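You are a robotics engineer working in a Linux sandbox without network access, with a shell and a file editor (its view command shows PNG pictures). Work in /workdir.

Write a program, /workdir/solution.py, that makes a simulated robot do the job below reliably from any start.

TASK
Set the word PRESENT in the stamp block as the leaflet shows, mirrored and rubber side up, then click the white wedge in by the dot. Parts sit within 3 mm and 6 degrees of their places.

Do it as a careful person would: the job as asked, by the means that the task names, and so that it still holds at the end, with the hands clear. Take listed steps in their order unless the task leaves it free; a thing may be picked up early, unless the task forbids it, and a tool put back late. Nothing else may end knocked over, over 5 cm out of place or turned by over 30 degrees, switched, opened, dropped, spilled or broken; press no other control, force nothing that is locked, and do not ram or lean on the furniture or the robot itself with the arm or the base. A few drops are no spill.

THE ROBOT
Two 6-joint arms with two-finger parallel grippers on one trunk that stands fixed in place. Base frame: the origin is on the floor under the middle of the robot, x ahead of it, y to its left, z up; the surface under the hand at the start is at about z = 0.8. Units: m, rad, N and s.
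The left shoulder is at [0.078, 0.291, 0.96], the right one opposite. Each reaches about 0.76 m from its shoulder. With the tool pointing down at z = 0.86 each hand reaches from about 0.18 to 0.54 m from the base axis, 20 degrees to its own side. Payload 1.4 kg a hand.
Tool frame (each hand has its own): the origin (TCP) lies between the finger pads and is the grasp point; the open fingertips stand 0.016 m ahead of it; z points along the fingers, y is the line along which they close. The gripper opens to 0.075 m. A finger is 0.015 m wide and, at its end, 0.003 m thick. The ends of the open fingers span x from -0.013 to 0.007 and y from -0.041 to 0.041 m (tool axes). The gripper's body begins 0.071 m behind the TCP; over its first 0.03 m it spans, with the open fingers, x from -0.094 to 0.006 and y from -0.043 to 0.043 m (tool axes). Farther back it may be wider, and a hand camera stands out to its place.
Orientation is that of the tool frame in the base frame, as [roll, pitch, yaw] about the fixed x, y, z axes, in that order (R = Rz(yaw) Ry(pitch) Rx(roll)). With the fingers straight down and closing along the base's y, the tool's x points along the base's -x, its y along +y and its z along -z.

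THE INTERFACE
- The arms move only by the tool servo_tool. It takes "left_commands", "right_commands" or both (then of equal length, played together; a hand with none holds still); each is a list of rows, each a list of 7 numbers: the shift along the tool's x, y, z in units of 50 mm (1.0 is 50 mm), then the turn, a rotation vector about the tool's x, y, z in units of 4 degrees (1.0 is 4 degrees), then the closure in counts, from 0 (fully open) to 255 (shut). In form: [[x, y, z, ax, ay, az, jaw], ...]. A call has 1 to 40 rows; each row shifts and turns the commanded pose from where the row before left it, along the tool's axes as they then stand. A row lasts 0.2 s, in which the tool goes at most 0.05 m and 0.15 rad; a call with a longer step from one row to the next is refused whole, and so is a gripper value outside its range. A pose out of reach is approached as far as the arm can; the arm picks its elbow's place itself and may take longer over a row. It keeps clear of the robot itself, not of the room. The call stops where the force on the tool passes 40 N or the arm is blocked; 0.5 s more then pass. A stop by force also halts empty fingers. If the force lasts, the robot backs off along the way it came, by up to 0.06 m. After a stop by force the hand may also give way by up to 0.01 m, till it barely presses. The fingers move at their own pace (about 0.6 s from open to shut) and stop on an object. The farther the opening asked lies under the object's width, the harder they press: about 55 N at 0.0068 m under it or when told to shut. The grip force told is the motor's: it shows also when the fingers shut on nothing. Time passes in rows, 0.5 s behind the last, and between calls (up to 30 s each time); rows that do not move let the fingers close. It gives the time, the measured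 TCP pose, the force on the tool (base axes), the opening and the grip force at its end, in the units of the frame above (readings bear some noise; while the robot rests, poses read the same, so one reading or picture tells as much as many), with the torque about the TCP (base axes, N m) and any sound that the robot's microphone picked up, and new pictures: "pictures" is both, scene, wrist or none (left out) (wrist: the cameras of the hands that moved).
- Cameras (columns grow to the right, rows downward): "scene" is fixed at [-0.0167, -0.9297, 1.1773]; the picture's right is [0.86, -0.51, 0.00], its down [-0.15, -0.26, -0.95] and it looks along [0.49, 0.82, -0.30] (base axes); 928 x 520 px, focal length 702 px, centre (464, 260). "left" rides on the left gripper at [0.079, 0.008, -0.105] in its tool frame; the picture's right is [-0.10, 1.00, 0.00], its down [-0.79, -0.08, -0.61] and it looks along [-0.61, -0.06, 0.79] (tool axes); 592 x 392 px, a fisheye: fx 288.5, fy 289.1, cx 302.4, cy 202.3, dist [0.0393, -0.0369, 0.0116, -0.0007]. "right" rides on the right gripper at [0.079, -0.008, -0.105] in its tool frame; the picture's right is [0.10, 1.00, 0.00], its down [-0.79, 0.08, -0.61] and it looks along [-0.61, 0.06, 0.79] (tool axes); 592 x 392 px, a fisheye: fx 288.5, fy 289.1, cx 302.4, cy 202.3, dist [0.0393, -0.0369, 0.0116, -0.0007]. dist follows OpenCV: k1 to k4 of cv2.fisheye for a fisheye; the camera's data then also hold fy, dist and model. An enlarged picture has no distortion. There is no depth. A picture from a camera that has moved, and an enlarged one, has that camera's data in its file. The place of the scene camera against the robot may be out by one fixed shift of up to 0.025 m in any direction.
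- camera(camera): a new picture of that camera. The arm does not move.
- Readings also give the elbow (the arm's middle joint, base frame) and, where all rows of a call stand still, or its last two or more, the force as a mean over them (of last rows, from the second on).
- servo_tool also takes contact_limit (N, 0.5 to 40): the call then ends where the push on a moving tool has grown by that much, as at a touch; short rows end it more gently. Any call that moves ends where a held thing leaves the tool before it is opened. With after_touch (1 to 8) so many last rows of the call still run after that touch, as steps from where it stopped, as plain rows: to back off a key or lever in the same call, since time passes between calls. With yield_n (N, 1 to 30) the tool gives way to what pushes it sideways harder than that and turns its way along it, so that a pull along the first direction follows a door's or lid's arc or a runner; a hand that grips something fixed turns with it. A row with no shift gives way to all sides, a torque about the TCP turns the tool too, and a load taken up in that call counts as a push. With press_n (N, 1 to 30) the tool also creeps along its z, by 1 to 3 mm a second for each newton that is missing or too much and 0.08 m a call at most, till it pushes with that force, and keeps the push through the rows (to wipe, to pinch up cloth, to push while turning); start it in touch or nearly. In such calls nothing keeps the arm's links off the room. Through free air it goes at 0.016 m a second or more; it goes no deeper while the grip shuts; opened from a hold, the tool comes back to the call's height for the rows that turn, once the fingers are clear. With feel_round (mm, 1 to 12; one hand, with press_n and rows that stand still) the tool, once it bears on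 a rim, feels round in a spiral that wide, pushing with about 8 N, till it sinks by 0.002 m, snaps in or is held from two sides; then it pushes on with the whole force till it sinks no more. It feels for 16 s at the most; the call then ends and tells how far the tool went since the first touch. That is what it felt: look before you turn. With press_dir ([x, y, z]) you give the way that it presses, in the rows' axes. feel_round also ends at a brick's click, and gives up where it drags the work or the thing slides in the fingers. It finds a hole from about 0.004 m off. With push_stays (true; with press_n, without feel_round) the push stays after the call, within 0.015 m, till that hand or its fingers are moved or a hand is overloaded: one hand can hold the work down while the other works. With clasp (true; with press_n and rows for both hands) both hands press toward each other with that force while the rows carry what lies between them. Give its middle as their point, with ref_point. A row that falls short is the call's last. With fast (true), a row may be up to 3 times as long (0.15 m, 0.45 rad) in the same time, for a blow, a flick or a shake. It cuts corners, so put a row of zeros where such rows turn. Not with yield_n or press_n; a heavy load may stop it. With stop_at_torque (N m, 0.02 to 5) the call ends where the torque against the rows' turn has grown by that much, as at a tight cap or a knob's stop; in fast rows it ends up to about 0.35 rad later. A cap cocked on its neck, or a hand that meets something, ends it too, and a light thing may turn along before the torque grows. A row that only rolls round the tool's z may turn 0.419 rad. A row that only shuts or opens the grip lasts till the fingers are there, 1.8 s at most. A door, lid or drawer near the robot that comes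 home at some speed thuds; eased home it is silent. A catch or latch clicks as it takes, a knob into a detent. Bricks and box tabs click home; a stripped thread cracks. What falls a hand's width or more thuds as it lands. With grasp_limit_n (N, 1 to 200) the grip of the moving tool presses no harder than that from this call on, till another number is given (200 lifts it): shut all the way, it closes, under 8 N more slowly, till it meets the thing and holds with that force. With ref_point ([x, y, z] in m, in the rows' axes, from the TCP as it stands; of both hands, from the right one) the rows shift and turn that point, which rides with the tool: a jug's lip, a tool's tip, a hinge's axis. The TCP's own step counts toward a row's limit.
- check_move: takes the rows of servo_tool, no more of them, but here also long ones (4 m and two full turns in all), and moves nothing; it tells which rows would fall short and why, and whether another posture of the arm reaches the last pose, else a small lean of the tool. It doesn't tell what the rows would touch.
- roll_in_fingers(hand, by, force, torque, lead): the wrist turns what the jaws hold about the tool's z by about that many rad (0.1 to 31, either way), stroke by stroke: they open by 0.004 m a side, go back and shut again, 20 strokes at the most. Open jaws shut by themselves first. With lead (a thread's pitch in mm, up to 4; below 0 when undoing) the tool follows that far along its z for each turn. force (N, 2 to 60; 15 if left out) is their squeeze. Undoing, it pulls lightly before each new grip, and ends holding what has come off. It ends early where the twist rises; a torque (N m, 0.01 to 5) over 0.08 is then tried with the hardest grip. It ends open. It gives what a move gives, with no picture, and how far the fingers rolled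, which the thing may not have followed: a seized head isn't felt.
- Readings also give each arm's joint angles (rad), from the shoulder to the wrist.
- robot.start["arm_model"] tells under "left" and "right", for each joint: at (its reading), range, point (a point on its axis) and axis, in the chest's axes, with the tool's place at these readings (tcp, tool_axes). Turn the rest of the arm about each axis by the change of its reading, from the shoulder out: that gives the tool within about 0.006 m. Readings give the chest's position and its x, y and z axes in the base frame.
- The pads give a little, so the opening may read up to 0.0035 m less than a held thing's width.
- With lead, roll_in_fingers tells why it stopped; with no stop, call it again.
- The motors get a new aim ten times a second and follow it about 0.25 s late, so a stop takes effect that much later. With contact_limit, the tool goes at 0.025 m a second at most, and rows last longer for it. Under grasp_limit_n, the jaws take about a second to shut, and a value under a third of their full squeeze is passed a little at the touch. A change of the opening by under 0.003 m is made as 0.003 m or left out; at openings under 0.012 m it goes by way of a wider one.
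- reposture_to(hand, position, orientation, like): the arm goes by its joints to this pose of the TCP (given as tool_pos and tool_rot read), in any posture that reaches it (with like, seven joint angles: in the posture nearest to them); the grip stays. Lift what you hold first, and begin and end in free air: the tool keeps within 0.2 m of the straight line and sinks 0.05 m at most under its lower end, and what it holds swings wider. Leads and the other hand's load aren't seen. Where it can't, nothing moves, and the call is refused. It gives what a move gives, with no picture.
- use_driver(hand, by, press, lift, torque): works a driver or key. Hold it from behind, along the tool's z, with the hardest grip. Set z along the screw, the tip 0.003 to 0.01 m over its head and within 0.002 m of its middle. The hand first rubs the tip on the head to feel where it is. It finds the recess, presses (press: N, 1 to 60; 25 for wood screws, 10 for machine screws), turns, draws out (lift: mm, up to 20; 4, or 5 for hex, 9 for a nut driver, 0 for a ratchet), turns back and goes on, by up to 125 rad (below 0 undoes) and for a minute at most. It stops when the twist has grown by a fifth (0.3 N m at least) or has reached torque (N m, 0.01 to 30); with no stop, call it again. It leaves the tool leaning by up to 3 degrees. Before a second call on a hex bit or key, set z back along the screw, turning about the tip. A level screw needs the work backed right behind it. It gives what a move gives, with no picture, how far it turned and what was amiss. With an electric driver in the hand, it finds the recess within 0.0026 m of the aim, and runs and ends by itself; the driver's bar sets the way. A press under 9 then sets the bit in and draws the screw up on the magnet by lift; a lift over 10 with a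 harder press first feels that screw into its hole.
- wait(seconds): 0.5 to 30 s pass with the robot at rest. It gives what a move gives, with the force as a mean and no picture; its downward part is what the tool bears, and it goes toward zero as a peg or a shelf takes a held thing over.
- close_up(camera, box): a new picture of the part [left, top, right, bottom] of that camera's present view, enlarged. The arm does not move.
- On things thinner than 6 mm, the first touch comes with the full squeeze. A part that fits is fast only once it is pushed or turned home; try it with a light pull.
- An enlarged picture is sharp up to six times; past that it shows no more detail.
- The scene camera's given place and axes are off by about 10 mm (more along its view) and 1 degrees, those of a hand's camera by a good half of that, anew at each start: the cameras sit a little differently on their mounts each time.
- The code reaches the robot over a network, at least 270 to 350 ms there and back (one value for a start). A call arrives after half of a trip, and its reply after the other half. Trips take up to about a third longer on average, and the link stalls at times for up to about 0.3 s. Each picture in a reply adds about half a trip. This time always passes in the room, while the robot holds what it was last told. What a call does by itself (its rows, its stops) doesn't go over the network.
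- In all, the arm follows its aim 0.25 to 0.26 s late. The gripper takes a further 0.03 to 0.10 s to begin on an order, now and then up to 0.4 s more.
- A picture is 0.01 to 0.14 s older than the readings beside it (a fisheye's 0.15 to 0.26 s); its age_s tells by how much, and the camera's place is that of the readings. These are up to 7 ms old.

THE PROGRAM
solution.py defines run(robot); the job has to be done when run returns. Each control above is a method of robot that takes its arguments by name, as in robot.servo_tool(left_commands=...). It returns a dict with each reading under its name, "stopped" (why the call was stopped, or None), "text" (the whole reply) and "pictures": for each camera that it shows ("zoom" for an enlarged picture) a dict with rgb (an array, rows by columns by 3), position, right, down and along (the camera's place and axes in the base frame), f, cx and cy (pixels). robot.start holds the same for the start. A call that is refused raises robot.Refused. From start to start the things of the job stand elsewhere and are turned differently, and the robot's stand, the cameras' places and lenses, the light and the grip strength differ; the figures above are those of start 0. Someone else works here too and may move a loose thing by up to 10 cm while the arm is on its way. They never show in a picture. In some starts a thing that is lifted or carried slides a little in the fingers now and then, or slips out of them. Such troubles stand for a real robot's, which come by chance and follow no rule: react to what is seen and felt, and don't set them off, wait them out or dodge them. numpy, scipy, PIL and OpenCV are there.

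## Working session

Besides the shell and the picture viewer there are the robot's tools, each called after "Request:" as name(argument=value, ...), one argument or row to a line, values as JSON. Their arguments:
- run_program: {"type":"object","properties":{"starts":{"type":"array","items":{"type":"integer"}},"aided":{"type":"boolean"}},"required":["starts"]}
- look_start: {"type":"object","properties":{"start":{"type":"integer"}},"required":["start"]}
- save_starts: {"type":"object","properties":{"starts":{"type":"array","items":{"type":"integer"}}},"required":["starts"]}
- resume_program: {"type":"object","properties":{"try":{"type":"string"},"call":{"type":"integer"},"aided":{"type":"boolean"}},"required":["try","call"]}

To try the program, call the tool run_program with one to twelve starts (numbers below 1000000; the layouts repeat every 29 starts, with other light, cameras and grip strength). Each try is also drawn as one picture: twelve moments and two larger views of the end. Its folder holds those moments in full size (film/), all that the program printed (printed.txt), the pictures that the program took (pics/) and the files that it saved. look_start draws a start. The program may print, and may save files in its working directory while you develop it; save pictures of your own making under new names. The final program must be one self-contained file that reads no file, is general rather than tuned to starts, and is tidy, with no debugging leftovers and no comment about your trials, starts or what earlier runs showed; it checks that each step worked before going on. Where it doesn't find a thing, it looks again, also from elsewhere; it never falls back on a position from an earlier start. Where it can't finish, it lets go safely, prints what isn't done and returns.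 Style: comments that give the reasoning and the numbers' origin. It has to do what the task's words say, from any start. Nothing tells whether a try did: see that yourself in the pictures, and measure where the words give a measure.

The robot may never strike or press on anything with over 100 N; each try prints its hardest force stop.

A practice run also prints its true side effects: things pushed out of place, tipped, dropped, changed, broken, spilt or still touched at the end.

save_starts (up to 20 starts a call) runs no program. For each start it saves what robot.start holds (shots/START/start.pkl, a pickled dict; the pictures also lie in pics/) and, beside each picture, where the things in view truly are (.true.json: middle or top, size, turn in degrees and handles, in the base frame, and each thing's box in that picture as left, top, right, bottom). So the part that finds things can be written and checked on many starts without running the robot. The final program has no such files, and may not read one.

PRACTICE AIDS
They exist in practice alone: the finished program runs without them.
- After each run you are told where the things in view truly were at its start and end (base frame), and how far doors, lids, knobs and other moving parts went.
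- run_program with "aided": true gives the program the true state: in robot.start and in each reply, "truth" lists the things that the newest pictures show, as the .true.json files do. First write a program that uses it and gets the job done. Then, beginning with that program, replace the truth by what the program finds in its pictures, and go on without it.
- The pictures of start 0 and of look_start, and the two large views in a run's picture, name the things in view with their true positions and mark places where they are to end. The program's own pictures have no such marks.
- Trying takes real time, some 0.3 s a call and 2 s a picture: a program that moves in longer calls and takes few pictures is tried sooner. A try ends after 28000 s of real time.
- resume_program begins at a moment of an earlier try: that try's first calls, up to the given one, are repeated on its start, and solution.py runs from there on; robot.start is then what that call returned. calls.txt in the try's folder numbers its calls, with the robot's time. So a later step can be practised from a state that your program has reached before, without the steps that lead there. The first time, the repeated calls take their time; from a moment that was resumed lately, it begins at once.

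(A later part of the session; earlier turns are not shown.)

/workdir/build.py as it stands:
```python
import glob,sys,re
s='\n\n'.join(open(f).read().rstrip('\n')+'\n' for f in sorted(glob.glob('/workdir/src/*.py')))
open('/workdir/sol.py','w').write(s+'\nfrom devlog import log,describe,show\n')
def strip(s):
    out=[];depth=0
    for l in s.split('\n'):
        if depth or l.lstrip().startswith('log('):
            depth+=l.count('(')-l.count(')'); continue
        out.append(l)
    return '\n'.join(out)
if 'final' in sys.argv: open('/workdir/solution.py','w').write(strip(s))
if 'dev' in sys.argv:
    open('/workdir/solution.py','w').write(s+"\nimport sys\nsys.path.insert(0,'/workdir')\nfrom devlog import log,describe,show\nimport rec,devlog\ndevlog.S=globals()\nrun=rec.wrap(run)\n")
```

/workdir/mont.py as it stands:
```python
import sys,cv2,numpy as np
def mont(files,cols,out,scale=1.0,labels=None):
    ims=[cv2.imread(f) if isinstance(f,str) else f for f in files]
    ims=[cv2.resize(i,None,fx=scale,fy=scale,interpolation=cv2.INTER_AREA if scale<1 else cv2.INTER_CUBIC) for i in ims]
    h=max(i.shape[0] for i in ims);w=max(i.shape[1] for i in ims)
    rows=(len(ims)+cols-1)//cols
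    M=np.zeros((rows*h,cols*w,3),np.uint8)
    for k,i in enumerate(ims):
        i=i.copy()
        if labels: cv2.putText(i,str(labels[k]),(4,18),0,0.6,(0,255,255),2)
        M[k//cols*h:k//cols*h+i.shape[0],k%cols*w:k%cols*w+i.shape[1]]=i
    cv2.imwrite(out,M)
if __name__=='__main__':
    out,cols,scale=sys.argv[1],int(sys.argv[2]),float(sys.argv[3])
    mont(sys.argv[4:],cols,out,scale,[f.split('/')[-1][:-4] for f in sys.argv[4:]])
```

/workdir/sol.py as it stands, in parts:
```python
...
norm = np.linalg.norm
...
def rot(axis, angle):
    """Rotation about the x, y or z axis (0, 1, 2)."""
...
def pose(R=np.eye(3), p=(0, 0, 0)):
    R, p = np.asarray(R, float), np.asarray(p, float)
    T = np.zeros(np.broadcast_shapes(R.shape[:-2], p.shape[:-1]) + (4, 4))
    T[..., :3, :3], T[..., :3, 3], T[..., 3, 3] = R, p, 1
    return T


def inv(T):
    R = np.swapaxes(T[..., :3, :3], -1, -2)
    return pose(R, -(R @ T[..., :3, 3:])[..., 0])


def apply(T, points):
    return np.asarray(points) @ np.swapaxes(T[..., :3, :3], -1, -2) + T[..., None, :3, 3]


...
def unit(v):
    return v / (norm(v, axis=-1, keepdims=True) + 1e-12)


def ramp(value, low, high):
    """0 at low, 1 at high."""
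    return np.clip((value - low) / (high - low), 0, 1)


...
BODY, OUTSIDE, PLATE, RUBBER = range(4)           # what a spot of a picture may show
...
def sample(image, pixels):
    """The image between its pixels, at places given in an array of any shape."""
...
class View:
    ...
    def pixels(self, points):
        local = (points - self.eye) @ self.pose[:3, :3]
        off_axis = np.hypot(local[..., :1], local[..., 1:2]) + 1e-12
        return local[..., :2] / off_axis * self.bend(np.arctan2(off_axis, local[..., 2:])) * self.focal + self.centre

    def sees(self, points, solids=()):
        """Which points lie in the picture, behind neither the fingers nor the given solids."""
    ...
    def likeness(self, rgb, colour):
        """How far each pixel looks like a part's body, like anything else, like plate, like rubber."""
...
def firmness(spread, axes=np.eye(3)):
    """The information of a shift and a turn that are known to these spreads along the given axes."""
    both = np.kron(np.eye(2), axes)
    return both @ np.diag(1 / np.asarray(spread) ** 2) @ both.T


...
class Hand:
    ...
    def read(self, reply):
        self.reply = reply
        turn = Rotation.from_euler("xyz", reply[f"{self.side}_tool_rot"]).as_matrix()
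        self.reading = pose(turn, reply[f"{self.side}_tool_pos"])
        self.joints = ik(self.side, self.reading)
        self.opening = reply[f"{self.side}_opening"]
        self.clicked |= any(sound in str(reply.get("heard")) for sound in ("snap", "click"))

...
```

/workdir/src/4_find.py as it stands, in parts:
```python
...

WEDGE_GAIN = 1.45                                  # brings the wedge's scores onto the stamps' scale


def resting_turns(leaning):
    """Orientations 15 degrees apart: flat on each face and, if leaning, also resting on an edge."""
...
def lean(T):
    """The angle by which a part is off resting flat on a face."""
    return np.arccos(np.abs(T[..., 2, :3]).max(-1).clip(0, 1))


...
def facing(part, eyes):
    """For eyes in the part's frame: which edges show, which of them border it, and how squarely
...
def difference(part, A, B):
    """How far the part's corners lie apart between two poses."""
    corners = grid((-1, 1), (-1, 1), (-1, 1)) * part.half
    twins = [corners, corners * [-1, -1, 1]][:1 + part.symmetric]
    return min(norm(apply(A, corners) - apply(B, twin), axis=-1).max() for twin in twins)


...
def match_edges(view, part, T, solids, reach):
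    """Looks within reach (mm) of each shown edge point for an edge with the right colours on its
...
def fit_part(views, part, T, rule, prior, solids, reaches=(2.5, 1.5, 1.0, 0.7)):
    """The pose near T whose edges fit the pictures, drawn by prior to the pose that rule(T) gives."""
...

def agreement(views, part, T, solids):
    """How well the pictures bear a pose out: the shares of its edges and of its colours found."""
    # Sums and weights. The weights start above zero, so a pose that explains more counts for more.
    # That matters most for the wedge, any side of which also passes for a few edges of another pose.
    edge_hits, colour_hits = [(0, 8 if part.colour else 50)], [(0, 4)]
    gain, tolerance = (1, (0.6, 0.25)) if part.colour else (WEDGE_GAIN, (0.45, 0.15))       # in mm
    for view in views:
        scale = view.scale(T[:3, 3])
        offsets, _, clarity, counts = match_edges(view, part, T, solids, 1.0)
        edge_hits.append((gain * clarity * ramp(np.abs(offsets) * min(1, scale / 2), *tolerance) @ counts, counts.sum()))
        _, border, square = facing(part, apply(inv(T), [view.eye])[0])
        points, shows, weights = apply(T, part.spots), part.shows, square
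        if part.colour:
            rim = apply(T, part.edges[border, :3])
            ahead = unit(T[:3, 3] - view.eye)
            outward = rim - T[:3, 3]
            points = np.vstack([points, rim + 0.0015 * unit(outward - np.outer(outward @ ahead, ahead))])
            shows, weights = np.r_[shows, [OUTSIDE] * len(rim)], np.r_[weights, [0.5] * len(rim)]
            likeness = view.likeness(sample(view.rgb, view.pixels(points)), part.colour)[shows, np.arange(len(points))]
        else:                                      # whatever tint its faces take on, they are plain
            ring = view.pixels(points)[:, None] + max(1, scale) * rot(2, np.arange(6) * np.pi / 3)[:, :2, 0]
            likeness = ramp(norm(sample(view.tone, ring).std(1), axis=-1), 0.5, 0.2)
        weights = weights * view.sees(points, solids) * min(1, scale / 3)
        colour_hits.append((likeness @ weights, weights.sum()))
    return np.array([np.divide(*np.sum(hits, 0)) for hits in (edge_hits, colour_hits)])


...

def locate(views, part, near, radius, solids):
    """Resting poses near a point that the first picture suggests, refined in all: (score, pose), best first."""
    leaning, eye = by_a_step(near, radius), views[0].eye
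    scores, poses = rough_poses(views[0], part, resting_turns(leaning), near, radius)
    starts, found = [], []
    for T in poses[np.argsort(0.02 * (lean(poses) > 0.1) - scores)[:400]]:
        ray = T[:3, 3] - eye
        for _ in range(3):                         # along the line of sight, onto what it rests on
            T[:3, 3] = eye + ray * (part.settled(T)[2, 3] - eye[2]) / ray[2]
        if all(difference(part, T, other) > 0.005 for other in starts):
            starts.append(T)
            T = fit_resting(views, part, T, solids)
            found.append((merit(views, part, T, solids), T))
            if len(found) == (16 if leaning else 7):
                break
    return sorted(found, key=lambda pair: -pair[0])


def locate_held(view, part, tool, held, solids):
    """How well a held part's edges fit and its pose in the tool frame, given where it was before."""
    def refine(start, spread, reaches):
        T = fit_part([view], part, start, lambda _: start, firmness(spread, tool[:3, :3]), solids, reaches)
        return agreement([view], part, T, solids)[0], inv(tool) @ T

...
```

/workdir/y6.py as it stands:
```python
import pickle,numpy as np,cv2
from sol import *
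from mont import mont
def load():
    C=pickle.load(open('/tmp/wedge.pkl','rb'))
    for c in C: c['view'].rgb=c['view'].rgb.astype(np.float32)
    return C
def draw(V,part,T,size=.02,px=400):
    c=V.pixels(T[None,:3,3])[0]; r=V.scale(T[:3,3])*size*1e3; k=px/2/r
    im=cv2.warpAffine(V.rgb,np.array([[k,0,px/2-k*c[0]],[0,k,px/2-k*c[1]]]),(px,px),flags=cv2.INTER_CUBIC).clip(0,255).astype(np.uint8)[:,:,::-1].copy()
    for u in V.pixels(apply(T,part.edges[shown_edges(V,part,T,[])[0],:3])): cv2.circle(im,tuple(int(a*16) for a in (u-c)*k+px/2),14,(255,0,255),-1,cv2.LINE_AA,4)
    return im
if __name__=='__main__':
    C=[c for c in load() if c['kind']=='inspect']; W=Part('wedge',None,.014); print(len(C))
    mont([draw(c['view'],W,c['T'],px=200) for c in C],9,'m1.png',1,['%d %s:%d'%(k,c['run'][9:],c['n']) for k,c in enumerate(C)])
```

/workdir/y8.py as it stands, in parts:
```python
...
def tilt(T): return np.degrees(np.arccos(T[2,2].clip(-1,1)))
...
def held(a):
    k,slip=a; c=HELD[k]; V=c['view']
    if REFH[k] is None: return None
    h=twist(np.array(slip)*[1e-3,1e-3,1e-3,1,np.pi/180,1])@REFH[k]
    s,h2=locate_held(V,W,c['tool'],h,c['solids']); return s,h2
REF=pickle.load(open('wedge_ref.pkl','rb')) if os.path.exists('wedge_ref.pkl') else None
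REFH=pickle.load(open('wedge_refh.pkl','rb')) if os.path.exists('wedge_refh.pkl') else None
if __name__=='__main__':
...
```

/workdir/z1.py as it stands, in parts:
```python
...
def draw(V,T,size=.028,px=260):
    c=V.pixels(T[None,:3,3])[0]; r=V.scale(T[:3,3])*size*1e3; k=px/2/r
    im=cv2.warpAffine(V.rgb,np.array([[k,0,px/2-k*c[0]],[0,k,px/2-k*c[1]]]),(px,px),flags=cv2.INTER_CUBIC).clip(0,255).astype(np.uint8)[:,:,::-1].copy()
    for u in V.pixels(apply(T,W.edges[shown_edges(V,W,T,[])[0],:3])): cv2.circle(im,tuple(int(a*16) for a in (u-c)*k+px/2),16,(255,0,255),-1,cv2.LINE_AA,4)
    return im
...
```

View /workdir/m1.png

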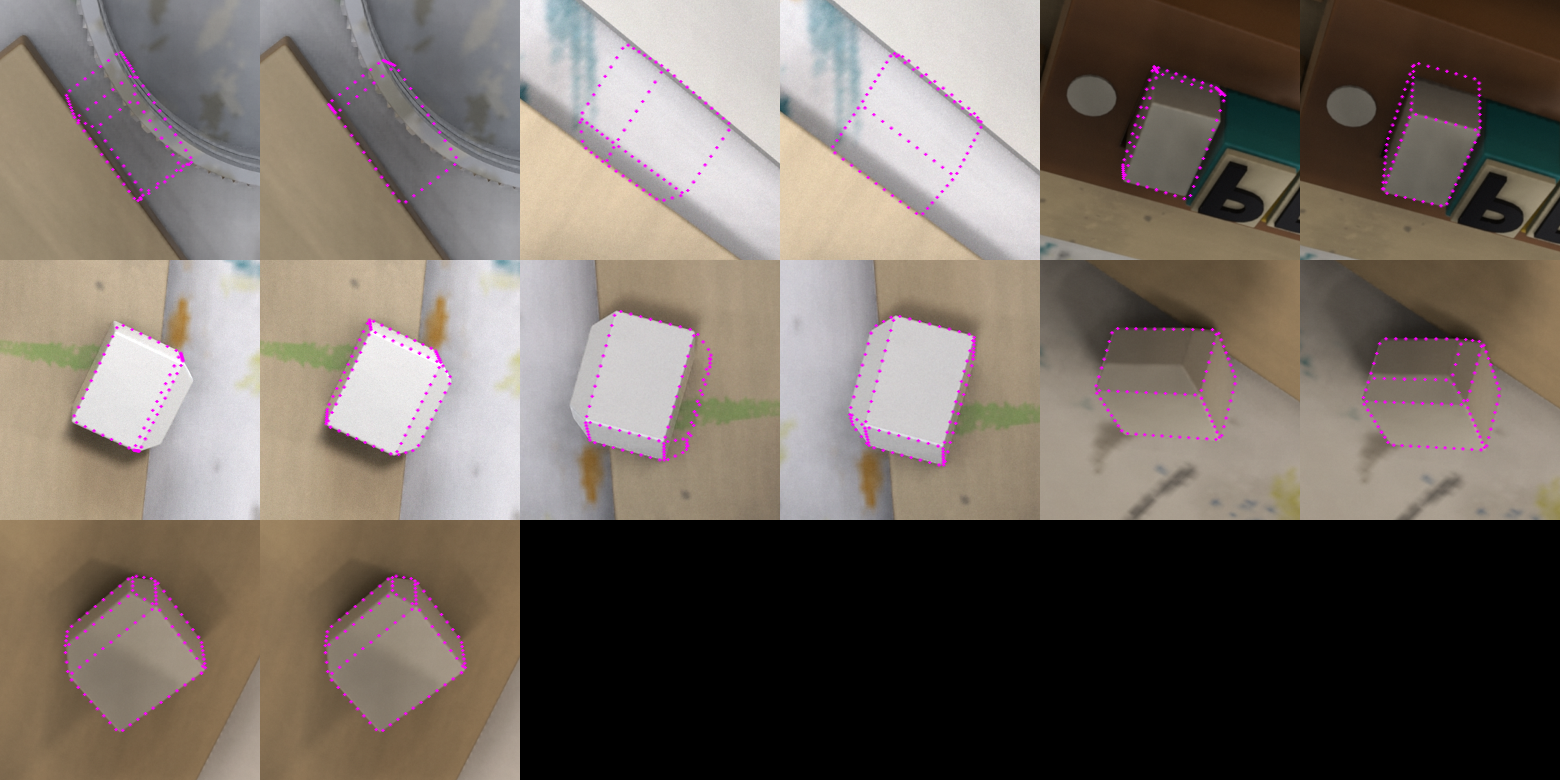

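```bash
cd /workdir && cat > z2.py <<'E'
from y8 import *
import cv2
def one(k):
    c=HELD[k]; V=c['view']
    s,h=locate_held(V,W,c['tool'],c['held'],c['solids']); T=c['tool']@h
    return s,T
if __name__=='__main__':
    with Pool(2) as PL: R=PL.map(one,range(len(HELD)))
    pickle.dump(R,open('/tmp/held.pkl','wb'))
    for k,(s,T) in enumerate(R):
        c=HELD[k]; t=c['truth']
        print(k,c['run'][9:],c['n'],'%.2f'%s,'moved %.1f'%(difference(W,T,c['tool']@c['held'])*1e3),'vs old %.1f'%(difference(W,T,c['T'])*1e3),t and ((T[:3,3]-t['c'])*1e3).round(1),t and round(tilt(T)-t['tilt']))
    ks=range(0,len(HELD))
    mont([y6.draw(HELD[k]['view'],W,R[k][1],px=170) for k in ks][:110],11,'m1.png',1,['%d %.2f'%(k,R[k][0]) for k in ks][:110])
E
python3 z2.py
```

```text
0 14 303 0.50 moved 0.1 vs old 0.2 [-0.3  1.9  0.6] 1
1 14 306 0.50 moved 0.1 vs old 0.2 [-0.1  0.1 -0.7] 0
2 14 326 0.43 moved 0.2 vs old 0.3 [-1.2 -0.3  1. ] 1
3 14 329 0.59 moved 2.2 vs old 2.1 [-1.3  1.1  0.2] 0
4 14 349 0.56 moved 0.4 vs old 0.4 [-0.7 -0.3  1.4] 0
5 14 352 0.42 moved 0.2 vs old 2.4 [-0.7  0.2  0.5] 1
6 14 356 0.61 moved 2.7 vs old 4.0 [-0.8  1.4  1. ] 0
7 14 359 0.47 moved 6.0 vs old 7.1 [-2.2 -2.3  6.2] 6
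8 14 362 0.55 moved 9.2 vs old 2.1 [-0.1 -3.5  3.5] -2
9 14 365 0.59 moved 4.7 vs old 7.1 [-0.7  0.6  0.5] 1
10 14 385 0.49 moved 0.3 vs old 6.9 [ 0.2 -0.7  0.9] 1
11 14 388 0.52 moved 7.5 vs old 7.6 [0.4 0.5 0.1] 1
12 14 410 0.49 moved 0.2 vs old 0.3 [-0.3  0.3  1.2] -1
13 14 413 0.54 moved 0.2 vs old 0.4 [ 0.3 -0.9  1. ] -1
14 14 417 0.59 moved 0.3 vs old 0.4 [-0.4 -0.7  1.3] -1
15 14 420 0.46 moved 6.9 vs old 6.8 [2.2 2.7 3.4] 14
16 2 409 0.52 moved 3.0 vs old 3.0 [0.6 0.2 1. ] 1
17 2 412 0.52 moved 5.5 vs old 5.4 [-1.8 -2.4  2.9] 0
18 2 429 0.51 moved 0.2 vs old 0.3 [-1.5 -1.1  1.6] 1
19 2 432 0.49 moved 0.2 vs old 4.1 [-0.4  0.3  0.9] 0
20 2 449 0.50 moved 0.7 vs old 0.3 [-0.1 -0.2  0.1] 0
21 2 452 0.52 moved 2.8 vs old 2.8 [ 1.9 -0.4 -0.5] 1
22 2 469 0.50 moved 0.2 vs old 0.2 [ 0.3 -0.4  0.5] -1
23 2 472 0.45 moved 0.2 vs old 0.2 [0.6 0.  0.6] -1
24 2 489 0.47 moved 0.2 vs old 0.2 [ 0.5 -0.9  0.8] 0
25 2 492 0.42 moved 0.2 vs old 0.1 [ 0.6 -0.7  0.3] -1
26 2 509 0.41 moved 0.2 vs old 0.1 [0.1 0.  0.4] 1
27 2 512 0.44 moved 0.1 vs old 3.7 [ 0.4 -0.5 -0.1] 0
28 2 529 0.45 moved 0.1 vs old 0.3 [-0.1 -1.2  0.2] 0
29 2 532 0.37 moved 0.2 vs old 0.2 [ 0.8 -1.   0.2] -1
30 2 550 0.54 moved 2.6 vs old 2.3 [ 2.1  0.2 -0.4] 0
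31 2 553 0.44 moved 0.2 vs old 3.1 [-0.2 -0.4  0.8] -1
32 2 570 0.54 moved 0.5 vs old 0.3 [-0.1 -0.8  0.1] -1
33 2 573 0.49 moved 0.3 vs old 0.3 [ 0.6  0.1 -0.1] 0
34 2 590 0.47 moved 0.2 vs old 0.2 [ 0.2 -0.7  1. ] 1
35 2 593 0.43 moved 0.1 vs old 3.2 [-0.2 -1.1  0.3] 0
36 2 610 0.52 moved 0.4 vs old 0.3 [ 0.  -1.5  0.1] 0
37 2 613 0.43 moved 0.2 vs old 3.6 [ 0.9 -1.3 -0.8] 0
38 2 630 0.39 moved 0.3 vs old 8.8 [-0.2 -0.8  0.9] -1
39 2 633 0.49 moved 17.0 vs old 16.7 [ 0.9 -1.3  4.8] 50
40 2 652 0.44 moved 0.1 vs old 0.2 [ 1.  -0.6  0.3] 1
41 2 655 0.44 moved 0.1 vs old 3.4 [ 0.3 -0.7  0.7] -1
42 2 672 0.49 moved 0.4 vs old 9.2 [-0.  -0.7 -0.1] 0
43 2 675 0.50 moved 16.9 vs old 17.0 [ 0.7 -1.6  5.1] 50
44 2 696 0.47 moved 0.2 vs old 0.2 [ 1.  -0.7 -0.1] -1
45 2 699 0.50 moved 0.4 vs old 0.4 [-1.1 -0.   1.3] -1
46 2 703 0.54 moved 0.3 vs old 0.3 [-0.6 -0.5  0.9] -1
47 2 706 0.35 moved 0.2 vs old 0.0 [-0.5  0.6  1.2] -2
48 20 449 0.45 moved 4.8 vs old 4.4 [-1.2  1.3  0.4] -17
49 20 452 0.36 moved 3.9 vs old 4.1 [-1.6 -1.4  2.7] 7
50 20 470 0.42 moved 0.2 vs old 0.2 [0.6 0.7 0.8] 0
51 20 473 0.46 moved 0.2 vs old 3.4 [ 0.7 -0.4  0.6] 1
52 20 490 0.56 moved 3.2 vs old 3.1 [ 1.  -1.2 -0. ] 1
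53 20 493 0.48 moved 3.1 vs old 3.1 [ 1.5 -0.2 -0.8] 1
54 20 513 0.44 moved 0.1 vs old 3.7 [-0.6 -0.3  0.5] 1
55 20 516 0.38 moved 0.3 vs old 19.7 [ 0.2  3.3 -2. ] 0
56 20 519 0.43 moved 19.5 vs old 19.5 [-0.1  1.7 -0.4] 0
57 20 522 0.43 moved 19.7 vs old 15.4 [-1.   0.  -0.7] 1
58 20 542 0.52 moved 2.5 vs old 2.4 [-0.2 -1.4  2.1] 8
59 20 545 0.43 moved 0.1 vs old 0.1 [-1.   0.8  0.8] 3
60 20 562 0.57 moved 3.0 vs old 3.0 [ 1.8 -0.5 -0.9] 1
61 20 565 0.56 moved 2.9 vs old 6.8 [ 1.1 -0.1 -0.1] 1
62 20 588 0.42 moved 0.4 vs old 3.4 [0.2 0.  1. ] 0
63 20 591 0.38 moved 0.3 vs old 3.3 [-0.5  2.9 -1.4] 1
64 20 595 0.53 moved 0.4 vs old 0.4 [0.4 0.3 0.5] -1
65 20 598 0.44 moved 7.2 vs old 7.2 [-0.7 -2.6  5.3] 9
66 25 370 0.39 moved 0.4 vs old 0.4 [ 0.  -0.4  0. ] 0
67 25 373 0.50 moved 4.6 vs old 4.6 [-1.4  3.2 -2.3] -3
68 25 394 0.40 moved 1.3 vs old 3.2 [-1.2 -1.   1.4] 0
69 25 397 0.43 moved 0.2 vs old 0.0 [ 0.7  0.4 -1.5] -9
70 25 418 0.46 moved 0.3 vs old 0.3 [ 0.2 -0.2  0.7] 1
71 25 421 0.48 moved 0.3 vs old 3.1 [ 0.5 -0.5  0. ] 0
72 25 438 0.40 moved 0.2 vs old 3.7 [-0.8 -0.3 -0.3] 0
73 25 441 0.39 moved 0.4 vs old 2.9 [-0.6  1.4 -1. ] 1
74 25 444 0.41 moved 0.3 vs old 2.5 [-0.7  1.9 -0.8] 0
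75 25 447 0.44 moved 0.3 vs old 3.3 [-0.7  1.1 -0.2] -1
76 25 464 0.52 moved 5.6 vs old 0.9 [-2.4  1.9 -2.5] 2
77 25 467 0.51 moved 0.3 vs old 0.3 [ 2.3  0.7 -1.3] -2
78 25 484 0.37 moved 0.2 vs old 0.2 [ 0.3 -0.5  0.1] 1
79 25 487 0.42 moved 0.2 vs old 3.6 [-0.2 -0.7 -0.4] -1
80 25 504 0.33 moved 0.1 vs old 4.5 [-0.1 -0.   0.4] 1
81 25 507 0.48 moved 6.1 vs old 6.1 [ 0.5 -0.6 -0.6] 1
82 25 526 0.42 moved 0.2 vs old 0.2 [ 0.3 -0.  -0.3] 1
83 25 529 0.45 moved 0.3 vs old 0.4 [-0.4 -0.8  1.2] 0
84 25 533 0.54 moved 0.3 vs old 0.2 [-0.1 -0.3  0.8] 0
85 25 536 0.32 moved 0.1 vs old 0.0 [-0.2 -0.7  0.5] -1
86 8 322 0.47 moved 3.2 vs old 5.7 [-0.8  1.4  0.9] 1
87 8 325 0.49 moved 0.2 vs old 0.0 [-0.  -1.8  1.4] -12
88 8 344 0.37 moved 0.2 vs old 3.7 [ 0.2 -0.3  0.6] 0
89 8 347 0.35 moved 0.4 vs old 2.9 [-0.   2.5 -1.4] 1
90 8 351 0.53 moved 0.4 vs old 0.4 [-0.9  0.4  0.3] -1
91 8 354 0.48 moved 6.3 vs old 4.6 [-2.7 -1.5  3.6] 8
92 5 766 0.47 moved 1.4 vs old 1.2 [ 0.5  0.9 -0.2] 0
93 5 769 0.44 moved 0.4 vs old 0.4 [-0.8  0.5  0.6] -1
94 5 788 0.50 moved 8.6 vs old 8.9 [-1.5  1.9 -2.5] -21
95 5 791 0.45 moved 0.2 vs old 0.0 [0.5 0.3 0.2] 0
96 5 796 0.44 moved 0.2 vs old 0.1 [0.4 0.3 0.4] 0
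97 5 800 0.44 moved 0.1 vs old 0.0 [ 0.5 -0.   0.3] 0
```

View /workdir/m1.png

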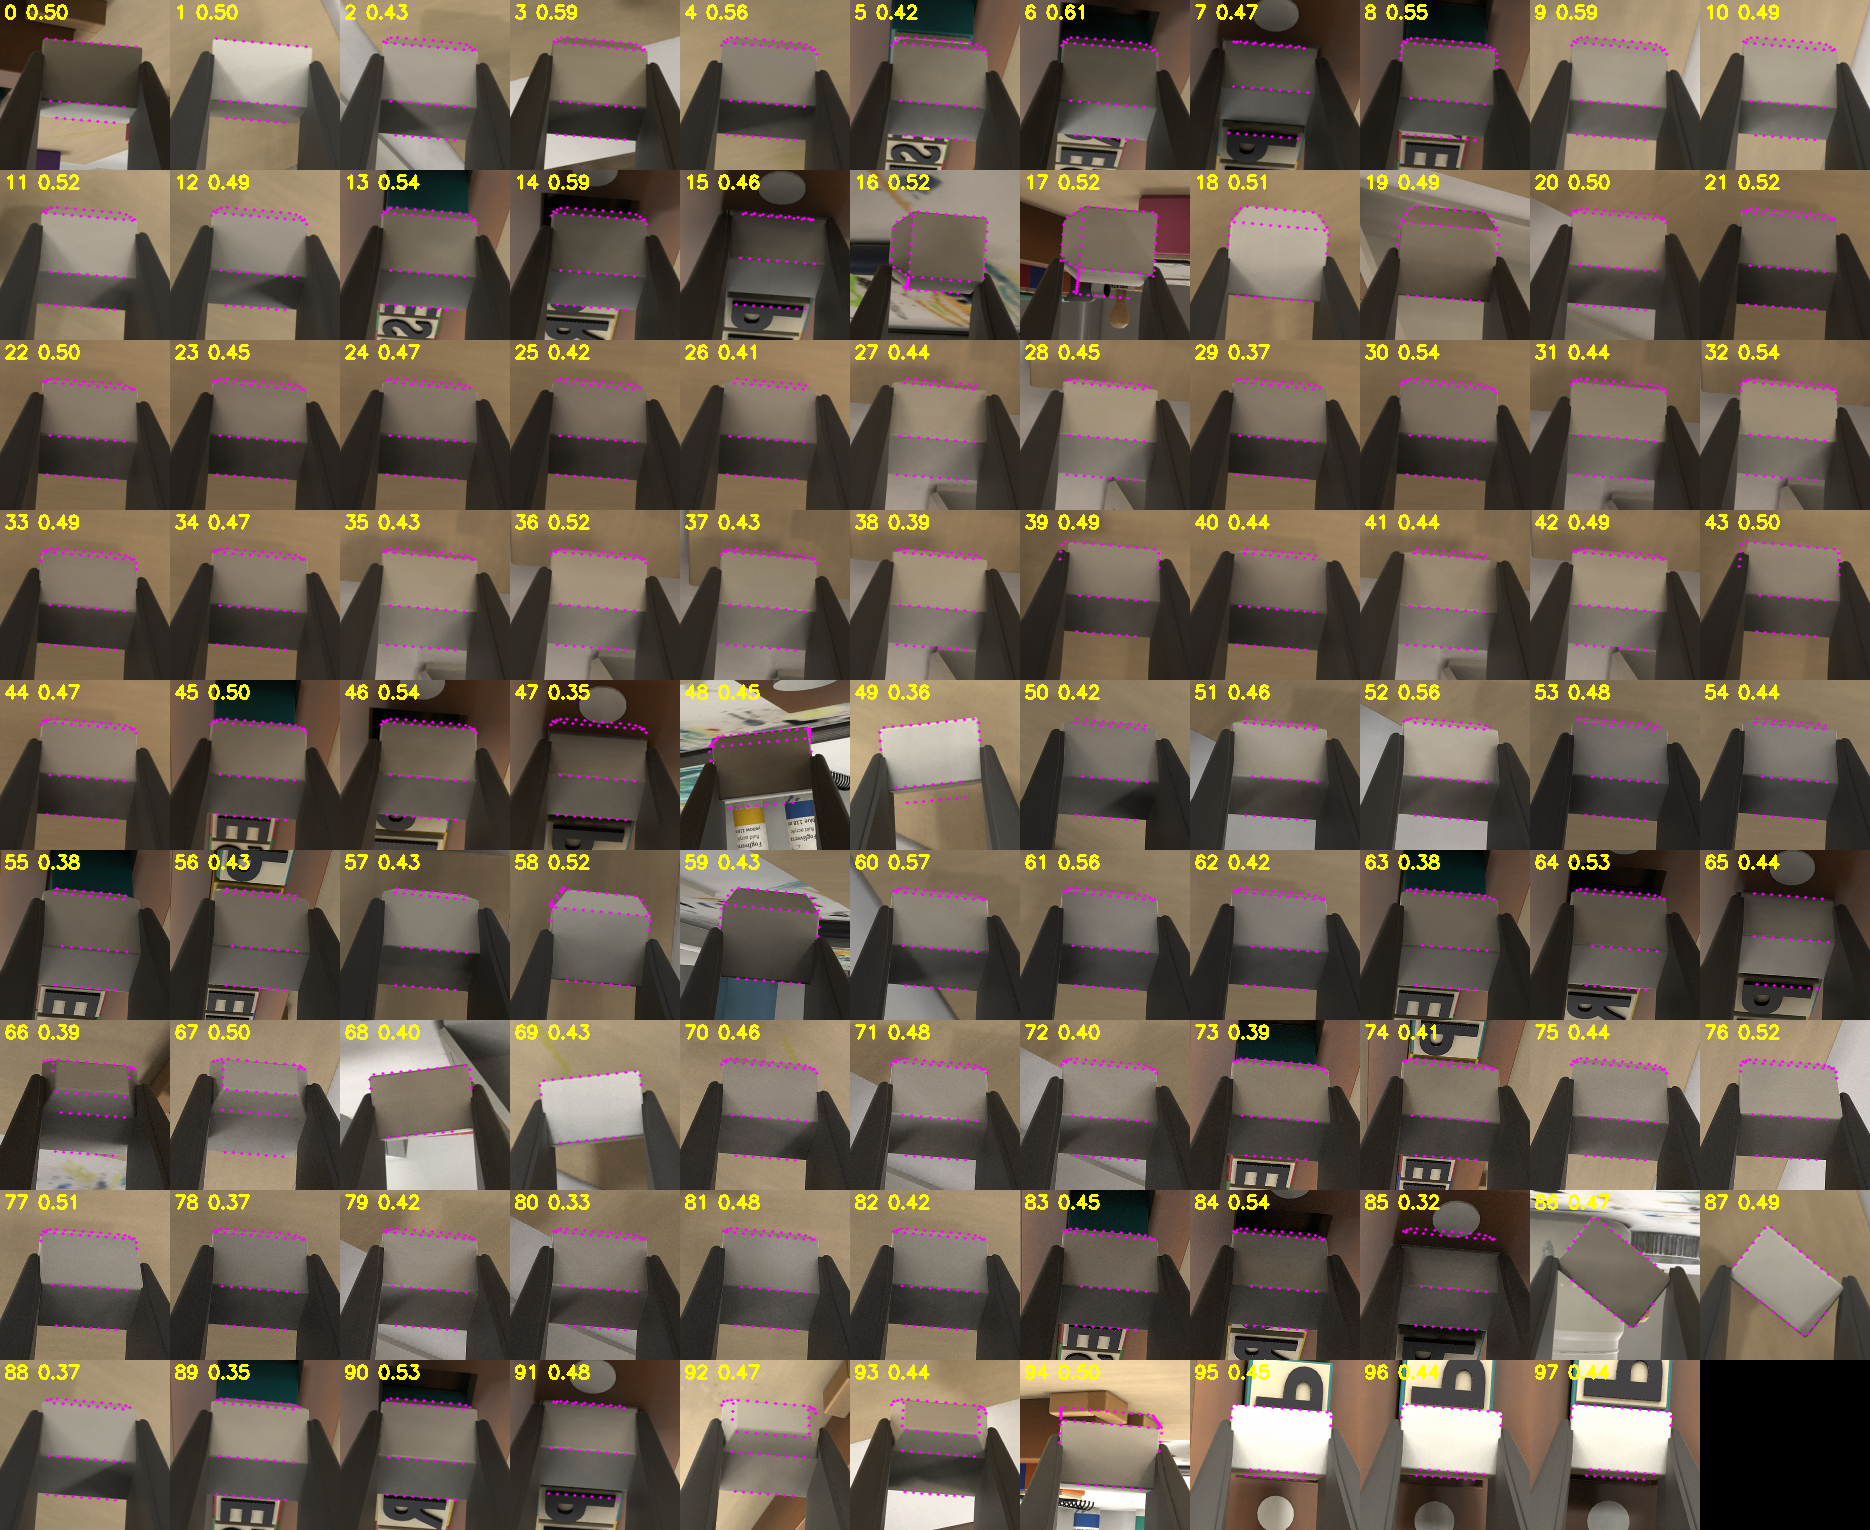

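```bash
cd /workdir && python3 - <<'E'
s=open('src/4_find.py').read()
old=s[s.index('def agreement'):s.index('def locate(')]
new='''def edge_share(views, part, T, solids, start=8):
    """The share of the part's edges that the pictures show just where this pose has them. The
    count begins at start, so that a pose which explains more scores more."""
    hits, count = 0, start
    for view in views:
        offsets, _, clarity, worth = match_edges(view, part, T, solids, 1.0)
        offsets = np.abs(offsets) * min(1, view.scale(T[:3, 3]) / 2)
        hits += clarity * (ramp(offsets, 0.6, 0.25) if part.colour else ramp(offsets, 0.45, 0.15)) @ worth
        count += worth.sum()
    return hits / count


def face_share(views, part, T, solids):
    """The share of the part's faces that look as they should: a stamp's in their colours, which
    end at its outline; the wedge's plain, whatever tint they take on."""
    hits, count = 0, 4
    for view in views:
        scale = view.scale(T[:3, 3])
        _, border, weights = facing(part, apply(inv(T), [view.eye])[0])
        points = apply(T, part.spots)
        if part.colour:
            rim = apply(T, part.edges[border, :3])
            ahead, outward = unit(T[:3, 3] - view.eye), rim - T[:3, 3]
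            points = np.vstack([points, rim + 0.0015 * unit(outward - np.outer(outward @ ahead, ahead))])
            shows, weights = np.r_[part.shows, [OUTSIDE] * len(rim)], np.r_[weights, [0.5] * len(rim)]
            right = view.likeness(sample(view.rgb, view.pixels(points)), part.colour)[shows, np.arange(len(points))]
        else:
            ring = view.pixels(points)[:, None] + max(1, scale) * rot(2, np.arange(6) * np.pi / 3)[:, :2, 0]
            right = ramp(norm(sample(view.tone, ring).std(1), axis=-1), 0.5, 0.2)
        weights = weights * view.sees(points, solids) * min(1, scale / 3)
        hits, count = hits + right @ weights, count + weights.sum()
    return hits / count


def merit(views, part, T, solids):
    """One score for a resting pose. Faces count only as far as edges bear them out, for paper is
    plain all over; and leaning is less likely than lying flat."""
    if part.colour:
        edges = edge_share(views, part, T, solids)
    else:      # Any face of the wedge passes for that of a smaller pose; the factor restores the scale.
        edges = 1.45 * edge_share(views, part, T, solids, 50)
    return (edges + min(face_share(views, part, T, solids), edges + 0.25)) / 2 - 0.03 * (lean(T) > 0.1)


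'''
s=s.replace(old,new)
s=s.replace("WEDGE_GAIN = 1.45                                  # brings the wedge's scores onto the stamps' scale\n\n\n","")
s=s.replace("return agreement([view], part, T, solids)[0], inv(tool) @ T","return edge_share([view], part, T, solids), inv(tool) @ T")
open('src/4_find.py','w').write(s)
E
python3 build.py
cat > z3.py <<'E'
from y8 import *
R=pickle.load(open('/tmp/held.pkl','rb'))
def refine(c,start):
    return fit_part([c['view']],W,start,lambda _:start,firmness((0.0005,0.0005,0.0005,0.01,0.015,0.01),c['tool'][:3,:3]),c['solids'],(1.2,.7,.7))
REFH=[]
for k,c in enumerate(HELD):
    t=c['truth']; cand=[c['tool']@c['held'],c['T'],R[k][1]]
    for j in (k-1,k+1,k-2,k+2):
        if 0<=j<len(HELD) and HELD[j]['run']==c['run'] and abs(HELD[j]['n']-c['n'])<13: cand+=[c['tool']@inv(HELD[j]['tool'])@A for A in (HELD[j]['T'],R[j][1],HELD[j]['tool']@HELD[j]['held'])]
    err=[norm(T[:3,3]-t['c']-[0,0,.0005])*1e3+abs(tilt(T)-t['tilt'])/3 for T in cand]
    T=refine(c,cand[int(np.argmin(err))]); e=min(err)
    REFH.append(inv(c['tool'])@T if e<2.8 else None)
    print(k,'%.1f'%e,'%.2f'%edge_share([c['view']],W,T,c['solids']),end=' | ')
pickle.dump(REFH,open('wedge_refh.pkl','wb'))
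E
python3 z3.py; time python3 y8.py h
```

```text
0 2.2 0.76 | 1 1.2 0.77 | 2 1.5 0.66 | 3 0.9 0.65 | 4 1.3 0.74 | 5 0.9 0.56 | 6 1.3 0.77 | 7 0.6 0.37 | 8 0.9 0.68 | 9 1.2 0.75 | 10 0.8 0.68 | 11 0.4 0.65 | 12 0.9 0.63 | 13 1.4 0.72 | 14 1.2 0.77 | 15 1.1 0.59 | 16 1.0 0.66 | 17 1.0 0.65 | 18 2.3 0.67 | 19 0.7 0.65 | 20 0.6 0.65 | 21 0.9 0.60 | 22 0.4 0.64 | 23 0.8 0.57 | 24 1.0 0.64 | 25 1.1 0.60 | 26 0.4 0.58 | 27 0.9 0.64 | 28 1.3 0.65 | 29 1.4 0.49 | 30 0.4 0.51 | 31 0.9 0.58 | 32 0.9 0.69 | 33 0.9 0.64 | 34 1.1 0.63 | 35 1.1 0.58 | 36 1.4 0.68 | 37 1.9 0.57 | 38 0.8 0.55 | 39 0.4 0.45 | 40 1.3 0.59 | 41 0.9 0.62 | 42 1.1 0.65 | 43 0.9 0.56 | 44 1.2 0.57 | 45 1.7 0.67 | 46 1.3 0.75 | 47 1.6 0.66 | 48 1.3 0.64 | 49 2.3 0.48 | 50 1.0 0.63 | 51 0.9 0.68 | 52 1.5 0.61 | 53 1.1 0.53 | 54 0.9 0.64 | 55 0.8 0.46 | 56 0.7 0.57 | 57 1.5 0.64 | 58 3.9 0.56 | 59 2.3 0.58 | 60 0.7 0.60 | 61 1.6 0.59 | 62 0.5 0.58 | 63 0.9 0.47 | 64 0.7 0.74 | 65 1.1 0.64 | 66 0.7 0.52 | 67 1.1 0.37 | 68 1.8 0.66 | 69 1.6 0.71 | 70 0.4 0.61 | 71 0.9 0.63 | 72 1.2 0.52 | 73 1.0 0.53 | 74 1.0 0.38 | 75 1.8 0.58 | 76 4.5 0.66 | 77 3.7 0.68 | 78 1.0 0.49 | 79 1.3 0.56 | 80 0.3 0.44 | 81 0.7 0.54 | 82 1.0 0.59 | 83 1.2 0.63 | 84 0.5 0.76 | 85 0.7 0.64 | 86 1.5 0.29 | 87 1.3 0.76 | 88 0.5 0.58 | 89 0.6 0.62 | 90 1.0 0.74 | 91 1.3 0.67 | 92 1.0 0.48 | 93 1.1 0.54 | 94 1.6 0.57 | 95 0.7 0.72 | 96 0.6 0.71 | 97 0.6 0.70 | (0, 0, 0, 0, 0, 0) score min 0.45 med 0.67 err med 0.1 47 ['20 0.79 2', '30 0.71 2', '52 0.78 3', '60 0.76 3', '74 0.57 13', '86 0.70 4', '94 0.73 5'] 7
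(0.7, 0, -0.7, 0, 2, 0) score min 0.47 med 0.69 err med 1.5 47 ['8 0.67 5', '20 0.79 2', '30 0.71 2', '52 0.78 3', '54 0.67 2', '56 0.60 14', '60 0.76 3', '86 0.70 4', '96 0.73 5'] 9
(2, 0, -2, 0, -12, 0) score min 0.50 med 0.69 err med 1.4 47 ['18 0.74 2', '20 0.80 2', '30 0.72 2', '48 0.70 2', '52 0.78 2', '54 0.69 3', '60 0.77 3', '68 0.70 2', '74 0.64 4', '86 0.69 3', '94 0.74 2', '96 0.73 5'] 12
(-3, 0, -2, 0, 10, 0) score min 0.48 med 0.70 err med 1.3 47 ['8 0.68 5', '20 0.80 2', '48 0.70 4', '52 0.78 2', '60 0.77 2', '68 0.68 2', '74 0.64 4', '86 0.67 3', '94 0.73 3', '96 0.74 5'] 10
real	0m40.694s
user	1m10.699s
sys	0m0.599s
```

```bash
cd /workdir && cat > z4.py <<'E'
from y8 import *
ks=[18,16,20,30,52,60,92,59,86,94,96,74]
ims=[]
for k in ks:
    c=HELD[k]; V=c['view']; 
    if REFH[k] is None: continue
    T=c['tool']@REFH[k]
    im=y6.draw(V,W,T,size=.017,px=450); ims.append(im)
mont(ims,4,'m1.png',1,[str(k) for k in ks if REFH[k] is not None])
E
python3 z4.py
```

```text
(no output)
```

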